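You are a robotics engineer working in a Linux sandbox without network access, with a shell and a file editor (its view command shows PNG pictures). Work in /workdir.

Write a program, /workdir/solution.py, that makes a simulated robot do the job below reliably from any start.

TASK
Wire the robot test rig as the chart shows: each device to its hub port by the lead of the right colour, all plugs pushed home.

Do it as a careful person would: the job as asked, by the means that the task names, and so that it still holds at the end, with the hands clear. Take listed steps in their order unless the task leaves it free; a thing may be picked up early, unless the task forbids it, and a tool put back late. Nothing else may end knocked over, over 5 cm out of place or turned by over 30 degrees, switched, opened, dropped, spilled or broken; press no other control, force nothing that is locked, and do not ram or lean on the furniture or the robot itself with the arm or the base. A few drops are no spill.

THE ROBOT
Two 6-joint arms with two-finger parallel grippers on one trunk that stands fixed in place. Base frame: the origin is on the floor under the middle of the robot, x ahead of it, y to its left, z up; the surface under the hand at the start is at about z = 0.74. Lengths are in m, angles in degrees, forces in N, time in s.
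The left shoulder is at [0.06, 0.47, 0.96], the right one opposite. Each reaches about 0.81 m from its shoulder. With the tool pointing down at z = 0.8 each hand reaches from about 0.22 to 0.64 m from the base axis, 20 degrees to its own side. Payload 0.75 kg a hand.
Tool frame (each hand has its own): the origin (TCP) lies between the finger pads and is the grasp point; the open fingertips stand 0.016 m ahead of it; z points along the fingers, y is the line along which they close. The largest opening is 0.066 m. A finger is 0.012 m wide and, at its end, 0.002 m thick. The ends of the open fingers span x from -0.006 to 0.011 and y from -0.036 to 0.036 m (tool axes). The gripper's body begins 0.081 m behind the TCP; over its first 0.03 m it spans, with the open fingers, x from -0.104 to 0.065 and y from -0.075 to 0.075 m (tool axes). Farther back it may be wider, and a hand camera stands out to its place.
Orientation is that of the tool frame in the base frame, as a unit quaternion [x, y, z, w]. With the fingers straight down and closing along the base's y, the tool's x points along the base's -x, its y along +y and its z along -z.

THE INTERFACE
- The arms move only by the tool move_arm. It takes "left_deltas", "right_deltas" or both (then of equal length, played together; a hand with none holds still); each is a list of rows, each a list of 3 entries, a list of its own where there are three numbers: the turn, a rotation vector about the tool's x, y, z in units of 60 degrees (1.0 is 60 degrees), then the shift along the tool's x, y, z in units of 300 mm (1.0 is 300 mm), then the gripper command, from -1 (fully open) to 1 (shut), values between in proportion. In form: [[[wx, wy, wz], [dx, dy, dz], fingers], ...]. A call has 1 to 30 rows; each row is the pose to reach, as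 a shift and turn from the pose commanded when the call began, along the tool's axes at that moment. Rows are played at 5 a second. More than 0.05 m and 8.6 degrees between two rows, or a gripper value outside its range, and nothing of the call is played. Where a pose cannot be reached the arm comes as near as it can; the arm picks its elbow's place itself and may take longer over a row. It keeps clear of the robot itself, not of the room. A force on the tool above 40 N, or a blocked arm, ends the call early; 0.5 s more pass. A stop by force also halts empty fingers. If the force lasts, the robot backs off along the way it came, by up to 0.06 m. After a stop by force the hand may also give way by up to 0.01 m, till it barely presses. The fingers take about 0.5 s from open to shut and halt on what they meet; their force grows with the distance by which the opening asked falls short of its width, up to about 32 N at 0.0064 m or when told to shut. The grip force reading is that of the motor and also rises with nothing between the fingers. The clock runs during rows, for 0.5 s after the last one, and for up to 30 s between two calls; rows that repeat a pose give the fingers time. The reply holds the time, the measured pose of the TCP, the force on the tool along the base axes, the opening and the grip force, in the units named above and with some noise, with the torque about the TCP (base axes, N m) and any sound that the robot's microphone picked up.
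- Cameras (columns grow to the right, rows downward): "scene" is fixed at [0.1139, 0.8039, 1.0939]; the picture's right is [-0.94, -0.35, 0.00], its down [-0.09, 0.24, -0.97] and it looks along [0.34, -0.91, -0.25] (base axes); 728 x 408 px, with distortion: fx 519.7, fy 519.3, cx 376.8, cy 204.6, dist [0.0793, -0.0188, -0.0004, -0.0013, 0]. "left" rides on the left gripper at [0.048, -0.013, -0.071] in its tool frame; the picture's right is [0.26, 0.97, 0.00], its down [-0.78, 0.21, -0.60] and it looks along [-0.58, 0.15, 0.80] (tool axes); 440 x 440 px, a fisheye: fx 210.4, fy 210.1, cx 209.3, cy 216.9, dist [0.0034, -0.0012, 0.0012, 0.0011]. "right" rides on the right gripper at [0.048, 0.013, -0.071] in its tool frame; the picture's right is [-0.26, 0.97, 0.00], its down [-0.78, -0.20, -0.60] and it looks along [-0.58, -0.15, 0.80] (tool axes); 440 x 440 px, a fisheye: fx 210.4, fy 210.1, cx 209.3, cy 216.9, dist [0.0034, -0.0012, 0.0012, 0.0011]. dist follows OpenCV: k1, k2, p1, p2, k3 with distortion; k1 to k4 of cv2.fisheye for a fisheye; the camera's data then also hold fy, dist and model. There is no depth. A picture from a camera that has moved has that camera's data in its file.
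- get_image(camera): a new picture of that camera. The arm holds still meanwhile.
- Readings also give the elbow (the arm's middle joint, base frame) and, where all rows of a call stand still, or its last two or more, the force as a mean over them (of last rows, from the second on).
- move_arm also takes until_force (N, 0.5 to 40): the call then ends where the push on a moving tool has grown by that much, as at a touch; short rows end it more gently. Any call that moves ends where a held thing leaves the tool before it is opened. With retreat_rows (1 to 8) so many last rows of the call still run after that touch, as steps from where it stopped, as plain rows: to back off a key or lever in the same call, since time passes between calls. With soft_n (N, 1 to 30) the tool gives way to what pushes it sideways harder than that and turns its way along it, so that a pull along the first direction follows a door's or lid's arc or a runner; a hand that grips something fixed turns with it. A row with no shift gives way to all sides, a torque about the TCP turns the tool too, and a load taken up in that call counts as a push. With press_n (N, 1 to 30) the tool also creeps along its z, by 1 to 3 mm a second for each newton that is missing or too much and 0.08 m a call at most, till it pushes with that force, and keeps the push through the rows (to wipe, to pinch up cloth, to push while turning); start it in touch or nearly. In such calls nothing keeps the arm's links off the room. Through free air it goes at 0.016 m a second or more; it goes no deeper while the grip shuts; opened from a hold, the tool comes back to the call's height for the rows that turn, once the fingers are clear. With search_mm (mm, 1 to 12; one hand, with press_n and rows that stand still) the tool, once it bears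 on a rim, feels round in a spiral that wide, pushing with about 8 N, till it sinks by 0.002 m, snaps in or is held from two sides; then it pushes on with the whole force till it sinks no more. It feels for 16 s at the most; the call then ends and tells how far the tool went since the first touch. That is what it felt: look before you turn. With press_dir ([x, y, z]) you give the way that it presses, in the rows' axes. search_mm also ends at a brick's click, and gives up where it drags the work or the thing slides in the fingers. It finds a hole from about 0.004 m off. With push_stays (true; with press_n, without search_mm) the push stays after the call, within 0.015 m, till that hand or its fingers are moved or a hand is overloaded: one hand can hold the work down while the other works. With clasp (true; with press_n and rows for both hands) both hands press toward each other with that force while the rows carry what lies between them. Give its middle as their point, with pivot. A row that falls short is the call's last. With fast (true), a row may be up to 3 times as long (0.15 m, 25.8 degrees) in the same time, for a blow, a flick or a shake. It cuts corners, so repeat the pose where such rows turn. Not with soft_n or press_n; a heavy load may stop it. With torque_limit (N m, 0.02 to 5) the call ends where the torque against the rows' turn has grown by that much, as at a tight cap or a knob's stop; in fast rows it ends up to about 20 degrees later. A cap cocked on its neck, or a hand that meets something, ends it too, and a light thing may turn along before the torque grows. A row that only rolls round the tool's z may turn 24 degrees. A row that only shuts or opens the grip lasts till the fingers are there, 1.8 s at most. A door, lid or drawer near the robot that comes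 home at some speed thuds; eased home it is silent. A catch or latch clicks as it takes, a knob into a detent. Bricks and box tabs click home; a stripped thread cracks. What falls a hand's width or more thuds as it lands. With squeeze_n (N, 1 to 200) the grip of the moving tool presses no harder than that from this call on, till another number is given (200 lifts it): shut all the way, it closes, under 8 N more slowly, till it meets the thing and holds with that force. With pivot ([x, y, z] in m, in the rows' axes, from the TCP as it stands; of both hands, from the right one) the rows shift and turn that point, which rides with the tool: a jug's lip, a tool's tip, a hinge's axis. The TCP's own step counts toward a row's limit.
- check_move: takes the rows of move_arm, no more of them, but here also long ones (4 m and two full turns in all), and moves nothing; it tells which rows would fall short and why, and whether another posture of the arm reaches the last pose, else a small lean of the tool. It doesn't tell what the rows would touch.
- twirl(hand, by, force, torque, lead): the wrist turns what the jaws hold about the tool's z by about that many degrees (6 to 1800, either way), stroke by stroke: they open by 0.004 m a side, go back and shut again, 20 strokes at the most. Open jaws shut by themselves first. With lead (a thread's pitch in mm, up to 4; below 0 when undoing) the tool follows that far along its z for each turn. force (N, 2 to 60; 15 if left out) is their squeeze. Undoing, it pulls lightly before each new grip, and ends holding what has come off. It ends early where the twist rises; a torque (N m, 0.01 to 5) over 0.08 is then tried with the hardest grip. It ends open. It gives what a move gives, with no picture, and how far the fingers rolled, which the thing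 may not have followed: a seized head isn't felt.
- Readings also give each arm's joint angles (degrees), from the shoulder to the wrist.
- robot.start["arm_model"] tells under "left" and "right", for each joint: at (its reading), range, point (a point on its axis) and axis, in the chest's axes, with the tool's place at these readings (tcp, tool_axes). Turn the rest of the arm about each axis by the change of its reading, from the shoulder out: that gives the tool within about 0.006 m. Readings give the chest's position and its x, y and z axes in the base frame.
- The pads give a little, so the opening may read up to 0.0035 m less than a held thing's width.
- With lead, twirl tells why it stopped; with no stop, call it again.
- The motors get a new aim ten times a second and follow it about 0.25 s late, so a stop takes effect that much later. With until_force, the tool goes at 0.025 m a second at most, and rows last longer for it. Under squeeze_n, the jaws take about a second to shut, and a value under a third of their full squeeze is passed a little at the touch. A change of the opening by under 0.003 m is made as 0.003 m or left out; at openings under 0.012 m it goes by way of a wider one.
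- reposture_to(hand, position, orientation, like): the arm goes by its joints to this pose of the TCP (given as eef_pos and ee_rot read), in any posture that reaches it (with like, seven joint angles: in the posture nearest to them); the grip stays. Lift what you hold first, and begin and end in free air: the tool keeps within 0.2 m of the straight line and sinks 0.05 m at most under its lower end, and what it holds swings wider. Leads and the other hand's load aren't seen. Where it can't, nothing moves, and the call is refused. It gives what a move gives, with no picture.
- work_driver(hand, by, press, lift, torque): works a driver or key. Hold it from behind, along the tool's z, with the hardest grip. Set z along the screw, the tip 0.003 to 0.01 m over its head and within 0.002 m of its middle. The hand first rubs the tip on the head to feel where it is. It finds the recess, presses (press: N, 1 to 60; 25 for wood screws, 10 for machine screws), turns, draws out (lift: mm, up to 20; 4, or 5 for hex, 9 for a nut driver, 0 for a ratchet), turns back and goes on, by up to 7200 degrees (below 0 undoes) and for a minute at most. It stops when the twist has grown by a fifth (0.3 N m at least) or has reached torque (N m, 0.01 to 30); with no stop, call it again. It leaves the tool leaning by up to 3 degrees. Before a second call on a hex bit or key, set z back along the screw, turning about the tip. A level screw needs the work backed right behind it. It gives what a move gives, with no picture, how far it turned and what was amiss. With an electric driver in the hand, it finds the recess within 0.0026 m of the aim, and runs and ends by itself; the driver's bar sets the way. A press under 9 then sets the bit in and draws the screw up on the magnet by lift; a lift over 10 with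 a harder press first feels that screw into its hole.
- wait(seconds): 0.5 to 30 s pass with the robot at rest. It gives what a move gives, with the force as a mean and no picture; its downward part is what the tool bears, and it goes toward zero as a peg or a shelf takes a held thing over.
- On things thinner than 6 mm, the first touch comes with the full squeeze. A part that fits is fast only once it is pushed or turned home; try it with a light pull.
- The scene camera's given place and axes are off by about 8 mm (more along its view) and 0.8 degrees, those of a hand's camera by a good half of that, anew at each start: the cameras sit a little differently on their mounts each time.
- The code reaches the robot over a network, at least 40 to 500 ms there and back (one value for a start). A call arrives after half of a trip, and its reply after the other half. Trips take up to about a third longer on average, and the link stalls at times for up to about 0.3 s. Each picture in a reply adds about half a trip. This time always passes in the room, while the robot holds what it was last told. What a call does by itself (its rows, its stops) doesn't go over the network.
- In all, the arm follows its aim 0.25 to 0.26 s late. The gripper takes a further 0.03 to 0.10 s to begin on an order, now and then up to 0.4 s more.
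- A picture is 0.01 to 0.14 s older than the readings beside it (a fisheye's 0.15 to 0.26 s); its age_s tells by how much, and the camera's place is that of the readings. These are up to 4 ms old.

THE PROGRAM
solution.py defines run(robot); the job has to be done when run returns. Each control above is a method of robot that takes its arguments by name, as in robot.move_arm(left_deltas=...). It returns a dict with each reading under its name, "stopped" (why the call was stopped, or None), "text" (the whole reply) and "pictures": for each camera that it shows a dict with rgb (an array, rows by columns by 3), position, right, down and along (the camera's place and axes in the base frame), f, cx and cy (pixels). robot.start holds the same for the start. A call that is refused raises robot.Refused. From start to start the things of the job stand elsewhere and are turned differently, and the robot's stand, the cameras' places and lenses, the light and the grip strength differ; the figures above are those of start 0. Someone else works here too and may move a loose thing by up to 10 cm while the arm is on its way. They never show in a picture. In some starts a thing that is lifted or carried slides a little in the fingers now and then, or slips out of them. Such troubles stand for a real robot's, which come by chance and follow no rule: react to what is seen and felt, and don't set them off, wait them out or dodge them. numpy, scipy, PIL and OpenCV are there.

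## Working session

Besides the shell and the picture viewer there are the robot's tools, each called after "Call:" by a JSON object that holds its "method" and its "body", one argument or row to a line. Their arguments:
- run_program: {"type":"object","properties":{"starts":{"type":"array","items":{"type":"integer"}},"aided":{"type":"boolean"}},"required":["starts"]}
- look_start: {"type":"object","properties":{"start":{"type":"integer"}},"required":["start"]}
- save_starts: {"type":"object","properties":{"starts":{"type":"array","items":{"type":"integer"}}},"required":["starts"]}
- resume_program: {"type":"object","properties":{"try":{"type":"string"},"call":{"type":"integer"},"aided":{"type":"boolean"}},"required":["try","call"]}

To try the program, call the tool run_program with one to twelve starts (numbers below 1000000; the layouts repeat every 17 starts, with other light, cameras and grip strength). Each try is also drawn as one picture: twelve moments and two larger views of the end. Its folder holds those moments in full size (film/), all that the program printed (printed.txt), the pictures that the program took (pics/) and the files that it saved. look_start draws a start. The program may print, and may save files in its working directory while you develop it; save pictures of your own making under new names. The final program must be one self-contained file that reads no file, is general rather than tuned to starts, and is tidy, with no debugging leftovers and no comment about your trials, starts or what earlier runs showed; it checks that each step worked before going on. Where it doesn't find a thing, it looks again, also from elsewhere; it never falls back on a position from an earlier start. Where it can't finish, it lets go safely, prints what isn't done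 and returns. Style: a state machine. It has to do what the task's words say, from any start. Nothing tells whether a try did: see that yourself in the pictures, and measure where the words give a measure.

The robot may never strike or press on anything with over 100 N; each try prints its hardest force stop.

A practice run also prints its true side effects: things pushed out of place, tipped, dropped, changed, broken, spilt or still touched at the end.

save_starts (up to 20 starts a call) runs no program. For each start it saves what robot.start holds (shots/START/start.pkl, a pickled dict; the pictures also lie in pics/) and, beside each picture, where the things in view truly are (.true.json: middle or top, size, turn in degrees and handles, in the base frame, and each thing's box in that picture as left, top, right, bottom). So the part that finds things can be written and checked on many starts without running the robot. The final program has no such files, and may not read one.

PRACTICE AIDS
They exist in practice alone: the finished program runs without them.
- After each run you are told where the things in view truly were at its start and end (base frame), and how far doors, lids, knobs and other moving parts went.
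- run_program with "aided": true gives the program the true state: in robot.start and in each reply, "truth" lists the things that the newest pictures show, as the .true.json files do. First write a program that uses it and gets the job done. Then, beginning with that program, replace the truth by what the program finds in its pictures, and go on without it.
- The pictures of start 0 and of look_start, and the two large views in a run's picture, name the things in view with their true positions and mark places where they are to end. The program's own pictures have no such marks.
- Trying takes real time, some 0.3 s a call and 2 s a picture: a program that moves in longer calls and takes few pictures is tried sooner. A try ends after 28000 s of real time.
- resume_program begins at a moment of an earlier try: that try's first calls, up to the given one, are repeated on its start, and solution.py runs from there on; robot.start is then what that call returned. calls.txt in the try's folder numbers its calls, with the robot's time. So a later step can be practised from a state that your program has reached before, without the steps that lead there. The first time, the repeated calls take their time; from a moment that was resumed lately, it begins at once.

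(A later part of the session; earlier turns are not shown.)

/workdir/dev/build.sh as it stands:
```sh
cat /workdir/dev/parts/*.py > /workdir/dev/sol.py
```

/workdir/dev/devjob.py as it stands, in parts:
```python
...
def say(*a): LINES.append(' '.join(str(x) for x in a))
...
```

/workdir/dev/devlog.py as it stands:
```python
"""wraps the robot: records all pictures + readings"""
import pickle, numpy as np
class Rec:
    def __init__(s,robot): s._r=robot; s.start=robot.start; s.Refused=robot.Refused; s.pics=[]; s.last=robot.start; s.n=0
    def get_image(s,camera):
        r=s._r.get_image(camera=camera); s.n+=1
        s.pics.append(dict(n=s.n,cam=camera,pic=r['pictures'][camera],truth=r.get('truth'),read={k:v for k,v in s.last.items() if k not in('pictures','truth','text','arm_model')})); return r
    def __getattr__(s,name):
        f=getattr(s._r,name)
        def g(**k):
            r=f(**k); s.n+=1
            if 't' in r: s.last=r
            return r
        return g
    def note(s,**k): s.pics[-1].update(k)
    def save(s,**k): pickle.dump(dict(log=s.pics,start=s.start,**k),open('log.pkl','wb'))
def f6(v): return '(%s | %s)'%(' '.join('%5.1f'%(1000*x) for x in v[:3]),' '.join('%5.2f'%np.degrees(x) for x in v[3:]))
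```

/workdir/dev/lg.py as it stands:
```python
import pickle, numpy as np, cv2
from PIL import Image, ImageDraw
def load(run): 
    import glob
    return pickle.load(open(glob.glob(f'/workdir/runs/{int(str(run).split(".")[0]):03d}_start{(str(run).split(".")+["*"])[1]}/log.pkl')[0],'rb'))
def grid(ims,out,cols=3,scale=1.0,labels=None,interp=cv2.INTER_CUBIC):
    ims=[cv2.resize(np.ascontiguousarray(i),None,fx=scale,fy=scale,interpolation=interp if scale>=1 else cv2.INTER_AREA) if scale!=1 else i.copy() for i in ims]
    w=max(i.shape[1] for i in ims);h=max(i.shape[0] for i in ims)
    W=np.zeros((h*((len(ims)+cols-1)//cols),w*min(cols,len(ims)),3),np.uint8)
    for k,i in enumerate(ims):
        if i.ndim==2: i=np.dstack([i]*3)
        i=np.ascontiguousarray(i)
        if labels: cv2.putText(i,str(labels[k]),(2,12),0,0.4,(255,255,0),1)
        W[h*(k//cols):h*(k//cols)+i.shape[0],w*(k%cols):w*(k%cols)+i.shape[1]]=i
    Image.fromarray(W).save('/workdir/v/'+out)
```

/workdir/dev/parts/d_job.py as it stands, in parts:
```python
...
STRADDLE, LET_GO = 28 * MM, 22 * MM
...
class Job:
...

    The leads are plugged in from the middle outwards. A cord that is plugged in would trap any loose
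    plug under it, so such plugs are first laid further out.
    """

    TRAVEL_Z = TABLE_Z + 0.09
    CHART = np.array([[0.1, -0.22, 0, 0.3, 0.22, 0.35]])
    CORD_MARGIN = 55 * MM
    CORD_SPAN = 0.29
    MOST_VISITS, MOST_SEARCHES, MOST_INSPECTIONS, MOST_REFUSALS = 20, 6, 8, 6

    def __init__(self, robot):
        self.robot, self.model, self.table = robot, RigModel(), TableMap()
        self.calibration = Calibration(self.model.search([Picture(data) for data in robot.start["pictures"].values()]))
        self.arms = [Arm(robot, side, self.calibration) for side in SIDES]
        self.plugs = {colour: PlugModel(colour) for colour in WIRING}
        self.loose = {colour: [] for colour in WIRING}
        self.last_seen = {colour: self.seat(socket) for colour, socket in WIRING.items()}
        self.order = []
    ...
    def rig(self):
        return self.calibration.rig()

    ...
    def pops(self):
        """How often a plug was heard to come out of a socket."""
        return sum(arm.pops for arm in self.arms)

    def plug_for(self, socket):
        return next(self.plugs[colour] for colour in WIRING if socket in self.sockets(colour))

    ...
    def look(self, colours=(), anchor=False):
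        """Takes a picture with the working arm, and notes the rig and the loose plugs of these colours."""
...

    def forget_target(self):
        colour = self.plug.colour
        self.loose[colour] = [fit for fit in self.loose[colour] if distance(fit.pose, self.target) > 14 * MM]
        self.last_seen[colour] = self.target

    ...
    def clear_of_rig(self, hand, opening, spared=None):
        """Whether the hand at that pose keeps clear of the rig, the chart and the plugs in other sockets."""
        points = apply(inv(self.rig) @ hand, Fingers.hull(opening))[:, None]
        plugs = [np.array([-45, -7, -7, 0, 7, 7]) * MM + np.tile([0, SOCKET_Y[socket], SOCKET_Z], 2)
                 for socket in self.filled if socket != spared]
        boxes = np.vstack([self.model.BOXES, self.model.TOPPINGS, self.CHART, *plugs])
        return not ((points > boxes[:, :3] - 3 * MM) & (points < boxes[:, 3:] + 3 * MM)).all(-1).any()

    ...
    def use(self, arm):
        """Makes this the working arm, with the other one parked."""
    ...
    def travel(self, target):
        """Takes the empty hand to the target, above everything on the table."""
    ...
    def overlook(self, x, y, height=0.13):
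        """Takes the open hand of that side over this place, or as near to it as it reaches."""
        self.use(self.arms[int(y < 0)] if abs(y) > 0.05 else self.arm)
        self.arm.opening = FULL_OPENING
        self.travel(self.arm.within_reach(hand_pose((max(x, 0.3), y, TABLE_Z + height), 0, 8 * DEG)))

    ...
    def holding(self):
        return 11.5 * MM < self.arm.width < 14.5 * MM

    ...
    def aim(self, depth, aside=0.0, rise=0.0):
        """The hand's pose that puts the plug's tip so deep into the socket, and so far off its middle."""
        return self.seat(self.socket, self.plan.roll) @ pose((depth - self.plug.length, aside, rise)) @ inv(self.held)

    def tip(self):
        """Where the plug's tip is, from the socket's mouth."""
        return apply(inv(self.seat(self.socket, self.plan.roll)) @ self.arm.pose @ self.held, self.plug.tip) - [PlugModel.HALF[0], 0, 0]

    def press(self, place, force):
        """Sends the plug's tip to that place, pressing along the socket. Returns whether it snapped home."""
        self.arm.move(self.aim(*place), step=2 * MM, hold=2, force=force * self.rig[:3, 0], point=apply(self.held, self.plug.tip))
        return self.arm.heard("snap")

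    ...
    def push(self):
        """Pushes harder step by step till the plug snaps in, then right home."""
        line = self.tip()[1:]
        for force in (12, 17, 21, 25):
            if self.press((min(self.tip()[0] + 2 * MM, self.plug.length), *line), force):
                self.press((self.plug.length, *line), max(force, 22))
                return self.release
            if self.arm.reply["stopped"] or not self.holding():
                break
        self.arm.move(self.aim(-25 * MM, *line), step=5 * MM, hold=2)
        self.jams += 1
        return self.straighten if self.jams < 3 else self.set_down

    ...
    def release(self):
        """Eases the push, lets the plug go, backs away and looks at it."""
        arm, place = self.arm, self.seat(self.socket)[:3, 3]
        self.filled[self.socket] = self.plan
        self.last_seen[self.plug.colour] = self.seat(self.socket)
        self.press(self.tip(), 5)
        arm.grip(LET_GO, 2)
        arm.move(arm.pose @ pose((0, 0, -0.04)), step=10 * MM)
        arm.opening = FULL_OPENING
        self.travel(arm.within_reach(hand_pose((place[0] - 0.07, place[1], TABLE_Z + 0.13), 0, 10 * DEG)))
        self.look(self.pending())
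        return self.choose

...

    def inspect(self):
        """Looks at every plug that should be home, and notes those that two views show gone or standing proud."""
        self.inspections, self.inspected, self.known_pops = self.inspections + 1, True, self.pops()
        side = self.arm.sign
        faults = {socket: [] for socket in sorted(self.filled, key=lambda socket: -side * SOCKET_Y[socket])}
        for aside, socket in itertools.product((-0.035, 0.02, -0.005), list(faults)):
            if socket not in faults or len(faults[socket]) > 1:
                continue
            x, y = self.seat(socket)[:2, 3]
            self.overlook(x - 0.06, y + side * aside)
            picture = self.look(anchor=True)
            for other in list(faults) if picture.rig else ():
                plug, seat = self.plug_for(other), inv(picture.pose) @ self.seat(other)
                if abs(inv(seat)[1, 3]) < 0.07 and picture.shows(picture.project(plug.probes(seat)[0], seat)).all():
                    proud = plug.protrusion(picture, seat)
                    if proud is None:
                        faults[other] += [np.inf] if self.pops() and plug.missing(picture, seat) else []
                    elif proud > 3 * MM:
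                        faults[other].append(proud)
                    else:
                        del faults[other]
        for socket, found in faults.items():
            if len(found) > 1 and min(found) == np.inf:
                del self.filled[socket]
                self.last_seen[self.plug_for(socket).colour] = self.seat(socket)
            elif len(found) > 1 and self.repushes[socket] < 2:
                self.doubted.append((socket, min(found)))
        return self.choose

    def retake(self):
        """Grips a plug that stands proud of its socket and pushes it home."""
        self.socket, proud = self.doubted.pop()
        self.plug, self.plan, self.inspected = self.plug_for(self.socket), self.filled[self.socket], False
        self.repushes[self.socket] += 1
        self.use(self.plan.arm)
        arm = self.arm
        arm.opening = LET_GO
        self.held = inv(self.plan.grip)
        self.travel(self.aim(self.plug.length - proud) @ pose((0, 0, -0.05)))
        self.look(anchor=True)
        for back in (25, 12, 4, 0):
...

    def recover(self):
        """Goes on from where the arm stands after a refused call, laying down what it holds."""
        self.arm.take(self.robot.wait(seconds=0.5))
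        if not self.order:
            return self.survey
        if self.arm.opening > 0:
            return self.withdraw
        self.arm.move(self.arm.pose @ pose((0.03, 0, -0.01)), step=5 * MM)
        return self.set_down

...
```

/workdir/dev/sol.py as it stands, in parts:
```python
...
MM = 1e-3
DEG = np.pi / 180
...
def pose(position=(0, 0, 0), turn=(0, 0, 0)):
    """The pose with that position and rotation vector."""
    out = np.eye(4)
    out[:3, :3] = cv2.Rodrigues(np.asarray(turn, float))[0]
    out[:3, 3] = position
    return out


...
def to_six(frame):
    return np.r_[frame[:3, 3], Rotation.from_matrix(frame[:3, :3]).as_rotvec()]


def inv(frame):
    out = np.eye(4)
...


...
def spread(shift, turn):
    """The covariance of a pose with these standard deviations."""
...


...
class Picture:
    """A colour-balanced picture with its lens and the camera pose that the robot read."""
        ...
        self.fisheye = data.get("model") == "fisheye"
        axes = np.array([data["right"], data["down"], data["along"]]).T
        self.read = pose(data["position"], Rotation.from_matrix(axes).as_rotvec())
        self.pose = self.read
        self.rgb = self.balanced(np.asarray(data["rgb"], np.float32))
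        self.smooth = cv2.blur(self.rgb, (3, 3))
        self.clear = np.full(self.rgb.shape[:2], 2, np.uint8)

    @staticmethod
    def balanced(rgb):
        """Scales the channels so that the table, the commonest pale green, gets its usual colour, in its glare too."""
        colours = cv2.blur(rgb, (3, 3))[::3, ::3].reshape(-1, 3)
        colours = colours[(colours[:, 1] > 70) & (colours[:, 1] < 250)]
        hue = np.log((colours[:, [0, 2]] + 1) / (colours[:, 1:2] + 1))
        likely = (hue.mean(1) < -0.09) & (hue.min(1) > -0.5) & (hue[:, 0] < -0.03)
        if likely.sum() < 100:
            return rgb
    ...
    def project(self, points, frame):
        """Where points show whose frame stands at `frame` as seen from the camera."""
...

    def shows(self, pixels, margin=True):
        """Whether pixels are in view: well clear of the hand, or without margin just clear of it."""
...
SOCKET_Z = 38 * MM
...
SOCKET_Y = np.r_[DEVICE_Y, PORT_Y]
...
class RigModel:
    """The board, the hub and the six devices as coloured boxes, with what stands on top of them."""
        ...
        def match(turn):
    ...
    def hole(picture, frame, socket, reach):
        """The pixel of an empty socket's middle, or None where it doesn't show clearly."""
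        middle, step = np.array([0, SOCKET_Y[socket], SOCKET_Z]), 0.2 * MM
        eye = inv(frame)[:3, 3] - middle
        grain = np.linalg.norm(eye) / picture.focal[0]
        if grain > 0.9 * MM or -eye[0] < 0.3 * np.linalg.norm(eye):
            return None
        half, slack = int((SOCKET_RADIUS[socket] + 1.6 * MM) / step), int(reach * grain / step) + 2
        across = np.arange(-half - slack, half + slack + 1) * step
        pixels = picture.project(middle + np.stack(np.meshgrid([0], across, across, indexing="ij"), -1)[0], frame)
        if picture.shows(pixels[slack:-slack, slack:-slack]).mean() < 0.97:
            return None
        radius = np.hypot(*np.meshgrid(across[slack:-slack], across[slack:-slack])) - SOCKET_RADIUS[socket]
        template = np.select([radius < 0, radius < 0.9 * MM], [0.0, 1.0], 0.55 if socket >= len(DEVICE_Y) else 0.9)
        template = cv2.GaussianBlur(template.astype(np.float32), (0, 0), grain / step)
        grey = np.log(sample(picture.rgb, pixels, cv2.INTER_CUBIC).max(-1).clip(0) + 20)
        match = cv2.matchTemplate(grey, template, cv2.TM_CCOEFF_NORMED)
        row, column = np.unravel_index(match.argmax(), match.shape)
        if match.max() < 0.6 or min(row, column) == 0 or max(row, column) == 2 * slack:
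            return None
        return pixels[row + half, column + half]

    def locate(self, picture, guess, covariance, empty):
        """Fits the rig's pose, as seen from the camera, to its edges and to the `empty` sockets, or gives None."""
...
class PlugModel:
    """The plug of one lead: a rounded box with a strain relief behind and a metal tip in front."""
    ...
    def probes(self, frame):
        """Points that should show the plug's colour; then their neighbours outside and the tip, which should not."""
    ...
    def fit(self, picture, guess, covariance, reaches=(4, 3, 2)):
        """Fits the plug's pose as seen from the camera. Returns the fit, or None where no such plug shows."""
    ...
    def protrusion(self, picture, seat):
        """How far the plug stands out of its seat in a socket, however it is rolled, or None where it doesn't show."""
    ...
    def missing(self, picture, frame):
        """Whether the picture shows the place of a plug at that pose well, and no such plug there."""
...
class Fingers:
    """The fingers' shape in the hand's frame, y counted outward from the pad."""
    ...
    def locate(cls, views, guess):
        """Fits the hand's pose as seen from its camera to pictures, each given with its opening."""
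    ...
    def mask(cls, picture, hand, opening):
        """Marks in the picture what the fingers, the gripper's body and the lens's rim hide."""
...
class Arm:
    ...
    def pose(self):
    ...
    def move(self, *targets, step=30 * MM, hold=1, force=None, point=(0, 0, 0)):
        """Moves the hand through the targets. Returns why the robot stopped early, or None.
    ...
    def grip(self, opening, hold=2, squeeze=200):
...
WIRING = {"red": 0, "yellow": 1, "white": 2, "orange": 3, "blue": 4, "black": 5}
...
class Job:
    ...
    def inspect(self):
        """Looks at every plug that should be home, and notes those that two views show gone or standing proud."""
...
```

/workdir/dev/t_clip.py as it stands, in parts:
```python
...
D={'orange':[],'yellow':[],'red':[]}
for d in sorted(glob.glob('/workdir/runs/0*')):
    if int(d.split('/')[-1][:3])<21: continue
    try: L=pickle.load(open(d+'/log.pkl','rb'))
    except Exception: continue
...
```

View /workdir/v/a.png

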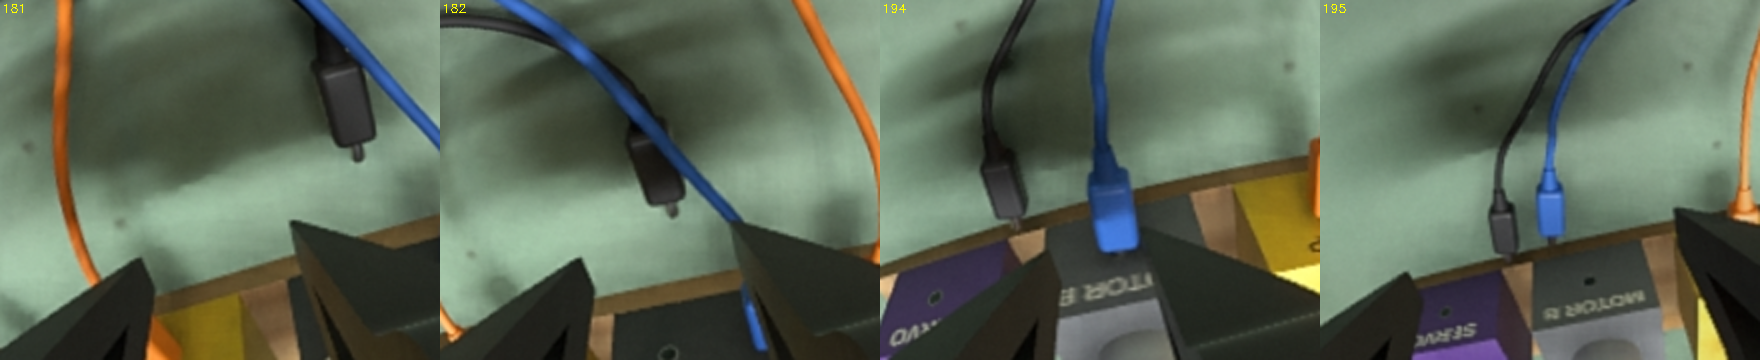

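```bash
cd /workdir/dev; cat > t_hole.py <<'E'
from replay import *
import glob,sys,collections,inspect,textwrap,sol
src=textwrap.dedent(inspect.getsource(RigModel.hole)).replace('@staticmethod','').replace('grain > 0.9','grain > 1.3')
src=src[:src.index('    if match.max() < 0.6')]+'    return match.max(),grain*1000,(row-slack)*.2,(column-slack)*.2\n'
exec(src)
rows=[]; WIR=list(WIRING)
for d in sorted(glob.glob('/workdir/runs/0*')):
    if int(d.split('/')[-1][:3])<26: continue
    try: L=pickle.load(open(d+'/log.pkl','rb'))
    except Exception: continue
    for i,l in enumerate(L['log']):
        if l.get('tag') not in('release','inspect') or not l['rigfit']: continue
        p=Picture(l['pic']); Fingers.mask(p,l['hand'],l['width'])
        f=RigModel().locate(p,inv(l['pose'])@l['rig'],spread(2*MM,.5*DEG),set()) if l['tag']=='release' else None
        fr=f.frame if f else inv(l['pose'])@l['rig']
        for s in range(12):
            seat=fr@pose((-.013,SOCKET_Y[s],SOCKET_Z)); m=PlugModel(WIR[s%6])
            if abs(inv(seat)[1,3])<.07 and p.shows(p.project(m.probes(seat)[0],seat)).all():
                h=hole(p,fr,s,1)
                f=max(filter(None,[m.fit(p,seat@pose(turn=(r*DEG,0,0)),m.SEATED,(6,4,3,2)) for r in (0,22,45,68)]),key=lambda f:f.likeness+f.outlined,default=None)
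                rows.append(dict(run=d[-11:],i=i,s=s,filled=s in l['filled'],tag=l['tag'],hole=h,fit=f and (-to_six(inv(seat)@f.frame)[0]*1000,f.likeness,f.outlined),missing=m.missing(p,seat)))
pickle.dump(rows,open('/tmp/hole.pkl','wb'))
E
time python t_hole.py; python - <<'E'
import pickle,numpy as np
np.set_printoptions(precision=2,suppress=True,linewidth=200)
R=pickle.load(open('/tmp/hole.pkl','rb'))
for filled in(True,False):
    for s in range(12):
        r=[x for x in R if x['filled']==filled and x['s']==s and '53' not in x['run'] and '54' not in x['run']]
        if not r: continue
        h=[x['hole'][0] for x in r if x['hole']]; f=np.array([x['fit'] for x in r if x['fit']]).reshape(-1,3)
        print(filled,s,len(r),'hole',np.percentile(h,[0,10,50,90,100]) if h else None,'fits',len(f),*(('proud',np.percentile(f[:,0],[0,50,90,100]),'outl',np.percentile(f[:,2],[0,10,50])) if len(f) else ()),'miss',sum(x['missing'] for x in r))
for x in R:
    if '53' in x['run'] and x['tag']=='inspect' and (x['s']==11 and x['i']<190 or x['s'] in(4,5,10) and 184<x['i']<203): print(x['i'],x['s'],np.array(x['hole']),np.array(x['fit']),x['missing'])
E
```

```text
True 0 36 hole [-0.37 -0.35 -0.28 -0.03  0.08] fits 36 proud [-0.29  0.54  0.85  0.97] outl [0.52 0.6  0.81] miss 0
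True 1 36 hole [-0.38 -0.29 -0.07  0.36  0.66] fits 36 proud [-0.33  0.5   1.16  1.73] outl [0.27 0.35 0.54] miss 0
True 2 36 hole [-0.04  0.    0.24  0.51  0.59] fits 36 proud [0.09 0.56 0.95 1.03] outl [0.69 0.76 0.89] miss 0
True 3 36 hole [-0.26  0.    0.02  0.31  0.66] fits 36 proud [0.01 0.55 1.01 1.35] outl [0.48 0.55 0.66] miss 0
True 4 36 hole [-0.36 -0.34 -0.24 -0.    0.08] fits 36 proud [-0.24  0.6   1.02  1.39] outl [0.56 0.6  0.78] miss 0
True 5 36 hole [-0.3  -0.22 -0.02  0.21  0.36] fits 36 proud [-0.09  0.65  1.12  1.72] outl [0.2  0.22 0.3 ] miss 0
True 6 56 hole [-0.31 -0.29 -0.2  -0.08  0.06] fits 56 proud [0.05 0.75 1.55 2.28] outl [0.33 0.4  0.67] miss 0
True 7 38 hole [-0.27 -0.2  -0.02  0.29  0.54] fits 38 proud [-0.88  1.29  2.15  3.37] outl [0.16 0.22 0.47] miss 0
True 8 59 hole [-0.22 -0.08  0.14  0.37  0.56] fits 59 proud [-0.49  0.63  1.09  1.28] outl [0.75 0.83 0.92] miss 0
True 9 57 hole [-0.19 -0.09  0.14  0.4   0.76] fits 57 proud [-0.3   0.89  2.19  4.77] outl [0.19 0.25 0.42] miss 0
True 10 37 hole [-0.31 -0.24 -0.12  0.07  0.17] fits 37 proud [-0.52  0.66  1.17  1.52] outl [0.57 0.73 0.81] miss 0
True 11 54 hole [-0.31 -0.26 -0.09  0.21  0.52] fits 54 proud [0.01 0.92 1.47 3.26] outl [0.22 0.29 0.37] miss 0
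False 7 29 hole [0.21 0.49 0.65 0.77 0.8 ] fits 0 miss 29
False 8 8 hole [0.26 0.29 0.45 0.52 0.55] fits 0 miss 8
False 9 4 hole [-0.01  0.01  0.29  0.57  0.59] fits 0 miss 4
False 10 25 hole [0.39 0.46 0.6  0.73 0.82] fits 0 miss 25
False 11 1 hole [0.77 0.77 0.77 0.77 0.77] fits 0 miss 1
89 11 [-0.2  1.  -1.4 -1.2] [1.16 0.54 0.41] False
105 11 [ 0.67  1.   -0.2  -0.4 ] None True
107 11 [ 0.93  0.98 -0.2  -0.4 ] [3.49 0.1  0.17] True
178 11 [ 0.59  1.   -0.2  -0.4 ] None True
179 11 [ 0.63  0.99  0.   -0.6 ] None True
185 4 [ 0.2  1.  -1.4  1.4] [5.48 0.89 0.67] False
187 10 [ 0.37  1.   -0.4  -0.6 ] None True
191 5 [ 0.96  0.99  0.   -0.4 ] None True
192 4 [ 0.28  0.98 -1.2   1.2 ] [5.64 0.93 0.8 ] False
193 10 [ 0.69  0.97  0.   -0.4 ] None True
196 4 [ 0.97  1.01  0.   -0.8 ] None True
202 4 [ 0.97  0.99  0.   -0.6 ] None True
real	2m31.584s
user	2m17.790s
sys	0m1.657s
```

```bash
cd /workdir/dev; python - <<'E'
p='parts/d_job.py'; s=open(p).read()
old=s[s.index("    def inspect(self):"):s.index("    def recover(self):")]
new='''    def inspect(self):
        """Looks at every plug that should be home, and notes those that two views show gone or standing proud."""
        self.inspections, self.inspected, self.known_pops = self.inspections + 1, True, self.pops()
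        side, allowed = self.arm.sign, 2 * MM if self.pops() else 3 * MM
        faults = {socket: [] for socket in sorted(self.filled, key=lambda socket: -side * SOCKET_Y[socket])}
        for aside, socket in itertools.product((-0.035, 0.02, -0.005), list(faults)):
            if socket not in faults or len(faults[socket]) > 1:
                continue
            x, y = self.seat(socket)[:2, 3]
            self.overlook(x - 0.06, y + side * aside)
            picture = self.look(anchor=True)
            for other in list(faults) if picture.rig else ():
                proud = self.standing_out(picture, other)
                if proud is not None and proud > allowed:
                    faults[other].append(proud)
                elif proud is not None:
                    del faults[other]
        for socket, found in faults.items():
            if len(found) > 1 and min(found) == np.inf:
                del self.filled[socket]
                self.last_seen[self.plug_for(socket).colour] = self.seat(socket)
            elif len(found) > 1 and self.repushes[socket] < 3:
                self.doubted.append((socket, min(found)))
        return self.choose

    def retake(self):
        """Grips a plug that stands proud of its socket and pushes it home."""
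        self.socket, proud = self.doubted.pop()
        self.plug, self.plan, self.inspected = self.plug_for(self.socket), self.filled[self.socket], False
        self.repushes[self.socket] += 1
        self.use(self.plan.arm)
        arm, self.held = self.arm, inv(self.plan.grip)
        hand = self.aim(self.plug.length - proud)
        arm.opening = STRADDLE if self.clear_of_rig(hand, STRADDLE, self.socket) else LET_GO
        self.travel(hand @ pose((0, 0, -0.05)))
        self.look(anchor=True)
        for back in (25, 12, 4, 0):
            arm.move(self.aim(self.plug.length - proud) @ pose((0, 0, -back * MM)), step=8 * MM)
        arm.grip(0, 3)
        if arm.width < MM:
            del self.filled[self.socket]
        line = self.tip()[1:]
        for force in (12, 17, 21, 25) if self.holding() else ():
            if self.press((min(self.tip()[0] + 2 * MM, self.plug.length), *line), force):
                break
        return self.release

'''
s=s.replace(old,new)
s=s.replace('''        self.filled[self.socket] = self.plan
        self.last_seen[self.plug.colour] = self.seat(self.socket)
''','''        self.last_seen[self.plug.colour] = self.seat(self.socket)
''')
s=s.replace('''                self.press((self.plug.length, *line), max(force, 22))
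''','''                self.filled[self.socket] = self.plan
                self.press((self.plug.length, *line), max(force, 22))
''')
s=s.replace('''    def forget_target(self):''','''    def standing_out(self, picture, socket):
        """How far a picture shows the socket's plug to stand out: endlessly if it is gone, None if it doesn't tell."""
        plug, seat = self.plug_for(socket), inv(picture.pose) @ self.seat(socket)
        if abs(inv(seat)[1, 3]) > 0.07 or not picture.shows(picture.project(plug.probes(seat)[0], seat)).all():
            return None
        if plug.missing(picture, seat):
            return np.inf if self.pops() else None
        return plug.protrusion(picture, seat)

    def forget_target(self):''')
open(p,'w').write(s)
E
sh build.sh; python -c "import sol"
```

```text
(no output)
```

```bash
cd /workdir/dev; python - <<'E'
p='parts/d_job.py'; s=open(p).read()
s=s.replace('''        for force in (12, 17, 21, 25) if self.holding() else ():
            if self.press((min(self.tip()[0] + 2 * MM, self.plug.length), *line), force):
                break
''','''        for force in self.PUSHES if self.holding() else ():
            self.press((min(self.tip()[0] + 2 * MM, self.plug.length), *line), force)
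''')
s=s.replace("        for force in (12, 17, 21, 25):\n","        for force in self.PUSHES:\n")
s=s.replace("    CORD_SPAN = 0.29\n","    CORD_SPAN = 0.29\n    PUSHES = (12, 17, 21, 25)\n")
open(p,'w').write(s)
E
sh build.sh; cd ..; cat > solution.py <<'E'
import sys; sys.path.insert(0,'/workdir/dev')
from devjob import *
import devjob
class Inj(Dev):
    rng=None; done=()
    def push(s):
        s.rng=s.rng or np.random.default_rng(int(s.rig[0,3]*1e6))
        if s.socket not in s.done and s.rng.random()<.35:
            s.done+=(s.socket,)
            if s.rng.random()<.7:
                want=s.plug.length-s.rng.uniform(2.5,5)*MM
                for f in (6,8,10,12):
                    if s.tip()[0]>want-.7*MM or s.press((min(s.tip()[0]+1.5*MM,want),*s.tip()[1:]),f): break
                say('   inject partial',s.socket,s.tip()*1000); s.filled[s.socket]=s.plan; return s.release
            nxt=super().push()
            if nxt==s.release:
                say('   inject pull',s.socket); s.arm.move(s.aim(-4*MM,*s.tip()[1:]),step=3*MM,hold=2)
            return nxt
        return super().push()
def run(robot): devjob.run(robot,Inj)
E
```

```text
(no output)
```

Call:
{"method": "run_program", "body": {
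  "starts": [56,57,58,59],
  "aided": true
}}

```text
start 56: the program ran to its end; ended at 1272 s after 743 calls; force stops 0; side effects: none; picture: runs/033_start56/film.png
truly, at the start (base frame, m): red lead middle [0.281, 0.225, 0.743]; red plug middle [0.374, 0.281, 0.747], turned -75.0 degrees; red plug middle [0.39, 0.221, 0.747], turned -75.0 degrees; yellow lead middle [0.396, 0.286, 0.743]; yellow plug middle [0.471, 0.364, 0.747], turned -60.0 degrees; yellow plug middle [0.502, 0.31, 0.747], turned -60.0 degrees; white lead middle [0.393, 0.147, 0.743]; white plug middle [0.502, 0.131, 0.747], turned -115.0 degrees; white plug middle [0.476, 0.075, 0.747], turned -115.0 degrees; orange lead middle [0.302, -0.05, 0.743]; orange plug middle [0.38, 0.029, 0.747], turned -61.0 degrees; orange plug middle [0.41, -0.026, 0.747], turned -61.0 degrees; blue lead middle [0.251, -0.166, 0.742]; blue plug middle [0.359, -0.158, 0.747], turned -103.0 degrees; blue plug middle [0.345, -0.219, 0.747], turned -103.0 degrees; black lead middle [0.381, -0.225, 0.746]
truly, at the end (base frame, m): red lead middle [0.441, 0.267, 0.762]; red plug middle [0.525, 0.385, 0.778], turned -90.0 degrees; red plug middle [0.525, 0.15, 0.778], turned -90.0 degrees; yellow lead middle [0.425, 0.226, 0.753]; yellow plug middle [0.525, 0.305, 0.777], turned -90.0 degrees; yellow plug middle [0.514, 0.119, 0.747], turned -121.0 degrees; white lead middle [0.428, 0.149, 0.758]; white plug middle [0.527, 0.225, 0.778], turned -90.0 degrees; white plug middle [0.527, 0.07, 0.778], turned -90.0 degrees; orange lead middle [0.428, -0.048, 0.758]; orange plug middle [0.527, 0.03, 0.778], turned -90.0 degrees; orange plug middle [0.527, -0.125, 0.778], turned -90.0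 degrees; blue lead middle [0.452, -0.108, 0.768]; blue plug middle [0.524, -0.205, 0.779], turned -90.0 degrees; blue plug middle [0.525, -0.011, 0.778], turned -88.0 degrees; black lead middle [0.437, -0.169, 0.765]
filled 12 real 852 s t 1271.9 {'grasp': 23, 'set_down': 9, 'search': 2, 'enter': 14, 'push': 14, 'inspect': 5, 'tug': 2, 'retake': 3} pops 3

start 57: the program ran to its end; ended at 1488 s after 894 calls; force stops 1, the hardest at 40 N; side effects: none; picture: runs/033_start57/film.png
truly, at the start (base frame, m): red lead middle [0.389, 0.204, 0.744]; red plug middle [0.501, 0.213, 0.747], turned -99.0 degrees; red plug middle [0.482, 0.154, 0.747], turned -100.0 degrees; yellow lead middle [0.36, 0.265, 0.744]; yellow plug middle [0.433, 0.344, 0.747], turned -57.0 degrees; yellow plug middle [0.466, 0.292, 0.747], turned -62.0 degrees; white lead middle [0.349, 0.105, 0.743]; white plug middle [0.46, 0.102, 0.747], turned -108.0 degrees; white plug middle [0.441, 0.043, 0.747], turned -108.0 degrees; orange lead middle [0.393, -0.056, 0.743]; orange plug middle [0.495, -0.015, 0.747], turned -85.0 degrees; orange plug middle [0.501, -0.077, 0.747], turned -85.0 degrees; blue lead middle [0.405, -0.301, 0.743]; blue plug middle [0.512, -0.285, 0.747], turned -98.0 degrees; blue plug middle [0.504, -0.346, 0.747], turned -98.0 degrees; black lead middle [0.404, -0.212, 0.743]
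truly, at the end (base frame, m): red lead middle [0.465, 0.204, 0.77]; red plug middle [0.525, 0.335, 0.778], turned -89.0 degrees; red plug middle [0.525, 0.1, 0.778], turned -91.0 degrees; yellow lead middle [0.459, 0.177, 0.778]; yellow plug middle [0.525, 0.255, 0.778], turned -105.0 degrees; yellow plug middle [0.524, 0.061, 0.778], turned -93.0 degrees; white lead middle [0.429, 0.094, 0.758]; white plug middle [0.527, 0.175, 0.778], turned -90.0 degrees; white plug middle [0.527, 0.02, 0.778], turned -91.0 degrees; orange lead middle [0.428, -0.097, 0.759]; orange plug middle [0.527, -0.02, 0.778], turned -90.0 degrees; orange plug middle [0.527, -0.175, 0.778], turned -90.0 degrees; blue lead middle [0.432, -0.159, 0.762]; blue plug middle [0.524, -0.061, 0.778], turned -87.0 degrees; blue plug middle [0.525, -0.255, 0.778], turned -90.0 degrees; black lead middle [0.44, -0.218, 0.763]
filled 12 real 1053 s t 1488.1 {'grasp': 31, 'set_down': 14, 'tug': 6, 'enter': 17, 'push': 17, 'inspect': 5, 'search': 4, 'straighten': 1} pops 4

start 58: the program ran to its end; ended at 1077 s after 593 calls; force stops 0; side effects: none; picture: runs/033_start58/film.png
truly, at the start (base frame, m): red lead middle [0.389, 0.201, 0.743]; red plug middle [0.495, 0.176, 0.747], turned -120.0 degrees; red plug middle [0.465, 0.122, 0.747], turned -120.0 degrees; yellow lead middle [0.333, 0.356, 0.743]; yellow plug middle [0.44, 0.338, 0.747], turned -116.0 degrees; yellow plug middle [0.412, 0.282, 0.747], turned -116.0 degrees; white lead middle [0.36, 0.001, 0.743]; white plug middle [0.462, 0.045, 0.747], turned -83.0 degrees; white plug middle [0.469, -0.017, 0.747], turned -83.0 degrees; orange lead middle [0.323, -0.172, 0.745]; orange plug middle [0.412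, -0.102, 0.747], turned -69.0 degrees; orange plug middle [0.427, -0.154, 0.747], turned -63.0 degrees; blue lead middle [0.266, -0.308, 0.743]; blue plug middle [0.375, -0.313, 0.747], turned -109.0 degrees; blue plug middle [0.355, -0.371, 0.747], turned -109.0 degrees; black lead middle [0.378, -0.244, 0.744]
truly, at the end (base frame, m): red lead middle [0.438, 0.17, 0.759]; red plug middle [0.525, 0.285, 0.778], turned -90.0 degrees; red plug middle [0.519, 0.052, 0.777], turned -95.0 degrees; yellow lead middle [0.43, 0.108, 0.76]; yellow plug middle [0.519, 0.203, 0.777], turned -86.0 degrees; yellow plug middle [0.524, 0.011, 0.778], turned -93.0 degrees; white lead middle [0.428, 0.048, 0.76]; white plug middle [0.527, 0.125, 0.778], turned -90.0 degrees; white plug middle [0.527, -0.03, 0.778], turned -91.0 degrees; orange lead middle [0.427, -0.148, 0.76]; orange plug middle [0.527, -0.07, 0.778], turned -90.0 degrees; orange plug middle [0.527, -0.225, 0.778], turned -90.0 degrees; blue lead middle [0.432, -0.207, 0.764]; blue plug middle [0.525, -0.305, 0.778], turned -90.0 degrees; black lead middle [0.443, -0.263, 0.762]; black plug middle [0.525, -0.385, 0.778], turned -84.0 degrees
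filled 12 real 731 s t 1077.0 {'grasp': 21, 'set_down': 8, 'search': 5, 'enter': 12, 'push': 12, 'tug': 1, 'inspect': 1} pops 0

start 59: the program ran to its end; ended at 1409 s after 858 calls; force stops 1, the hardest at 40 N; side effects: none; picture: runs/033_start59/film.png
truly, at the start (base frame, m): red lead middle [0.351, 0.205, 0.743]; red plug middle [0.442, 0.265, 0.747], turned -74.0 degrees; red plug middle [0.459, 0.205, 0.747], turned -73.0 degrees; yellow lead middle [0.348, 0.31, 0.743]; yellow plug middle [0.415, 0.396, 0.747], turned -55.0 degrees; yellow plug middle [0.451, 0.345, 0.747], turned -55.0 degrees; white lead middle [0.265, 0.152, 0.744]; white plug middle [0.375, 0.157, 0.747], turned -105.0 degrees; white plug middle [0.361, 0.095, 0.747], turned -105.0 degrees; orange lead middle [0.336, -0.045, 0.743]; orange plug middle [0.406, 0.038, 0.747], turned -53.0 degrees; orange plug middle [0.443, -0.011, 0.747], turned -53.0 degrees; blue lead middle [0.297, -0.273, 0.743]; blue plug middle [0.403, -0.252, 0.747], turned -95.0 degrees; blue plug middle [0.398, -0.314, 0.747], turned -95.0 degrees; black lead middle [0.25, -0.17, 0.743]
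truly, at the end (base frame, m): red lead middle [0.392, 0.267, 0.763]; red plug middle [0.475, 0.385, 0.778], turned -89.0 degrees; red plug middle [0.475, 0.15, 0.778], turned -90.0 degrees; yellow lead middle [0.387, 0.195, 0.762]; yellow plug middle [0.475, 0.11, 0.778], turned -90.0 degrees; yellow plug middle [0.475, 0.305, 0.778], turned 90.0 degrees; white lead middle [0.378, 0.148, 0.759]; white plug middle [0.477, 0.225, 0.778], turned -90.0 degrees; white plug middle [0.477, 0.07, 0.778], turned -90.0 degrees; orange lead middle [0.378, -0.045, 0.759]; orange plug middle [0.477, 0.03, 0.778], turned -90.0 degrees; orange plug middle [0.477, -0.125, 0.778], turned -90.0 degrees; blue lead middle [0.379, -0.11, 0.76]; blue plug middle [0.469, -0.011, 0.776], turned -86.0 degrees; blue plug middle [0.475, -0.205, 0.778], turned -90.0 degrees; black lead middle [0.391, -0.167, 0.762]
filled 12 real 1017 s t 1408.6 {'grasp': 29, 'set_down': 17, 'tug': 8, 'enter': 16, 'push': 16, 'inspect': 4, 'search': 5} pops 3
```

```bash
cd /workdir; cat solution.py; ls dev dev/parts; wc -l dev/parts/*.py
```

```text
import sys; sys.path.insert(0,'/workdir/dev')
from devjob import *
import devjob
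class Inj(Dev):
    rng=None; done=()
    def push(s):
        s.rng=s.rng or np.random.default_rng(int(s.rig[0,3]*1e6))
        if s.socket not in s.done and s.rng.random()<.35:
            s.done+=(s.socket,)
            if s.rng.random()<.7:
                want=s.plug.length-s.rng.uniform(2.5,5)*MM
                for f in (6,8,10,12):
                    if s.tip()[0]>want-.7*MM or s.press((min(s.tip()[0]+1.5*MM,want),*s.tip()[1:]),f): break
                say('   inject partial',s.socket,s.tip()*1000); s.filled[s.socket]=s.plan; return s.release
            nxt=super().push()
            if nxt==s.release:
                say('   inject pull',s.socket); s.arm.move(s.aim(-4*MM,*s.tip()[1:]),step=3*MM,hold=2)
            return nxt
        return super().push()
def run(robot): devjob.run(robot,Inj)
dev:
__pycache__
ba.py
ba0.pkl
ba1.pkl
ba2.py
build.sh
devjob.py
devlog.py
err1.py
exp1.py
explib.py
face.py
fing.py
fing2.py
fing3.py
fr.py
geo.py
kin.py
last.py
lg.py
mont.py
parts
parts_v1
parts_v2
parts_v3
plugview.py
replay.py
resume.py
rigs.pkl
show.py
sol.py
sol_run18.py
st.sh
stiff.py
t1.py
t_black.py
t_c2.py
t_cal.py
t_clip.py
t_clr.py
t_col.py
t_cov.py
t_ent.py
t_fric.py
t_fric2.py
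t_gl.py
t_gl2.py
t_gt.py
t_hand.py
t_hole.py
t_home.py
t_hull.py
t_inhand.py
t_insp.py
t_lg.py
t_light.py
t_miss.py
t_mv.py
t_plug.py
t_plug2.py
t_search.py
t_seat.py
t_stiff.py
t_tilt.py
t_tilt2.py
t_tilt3.py
t_w.py
t_w2.py
t_w3.py
t_w4.py
t_x.py
v8.pkl
wcol.pkl

dev/parts:
a_geometry.py
b_rig.py
b_zplug.py
c_arm.py
d_job.py
  238 dev/parts/a_geometry.py
  152 dev/parts/b_rig.py
  259 dev/parts/b_zplug.py
  352 dev/parts/c_arm.py
  611 dev/parts/d_job.py
 1612 total
```

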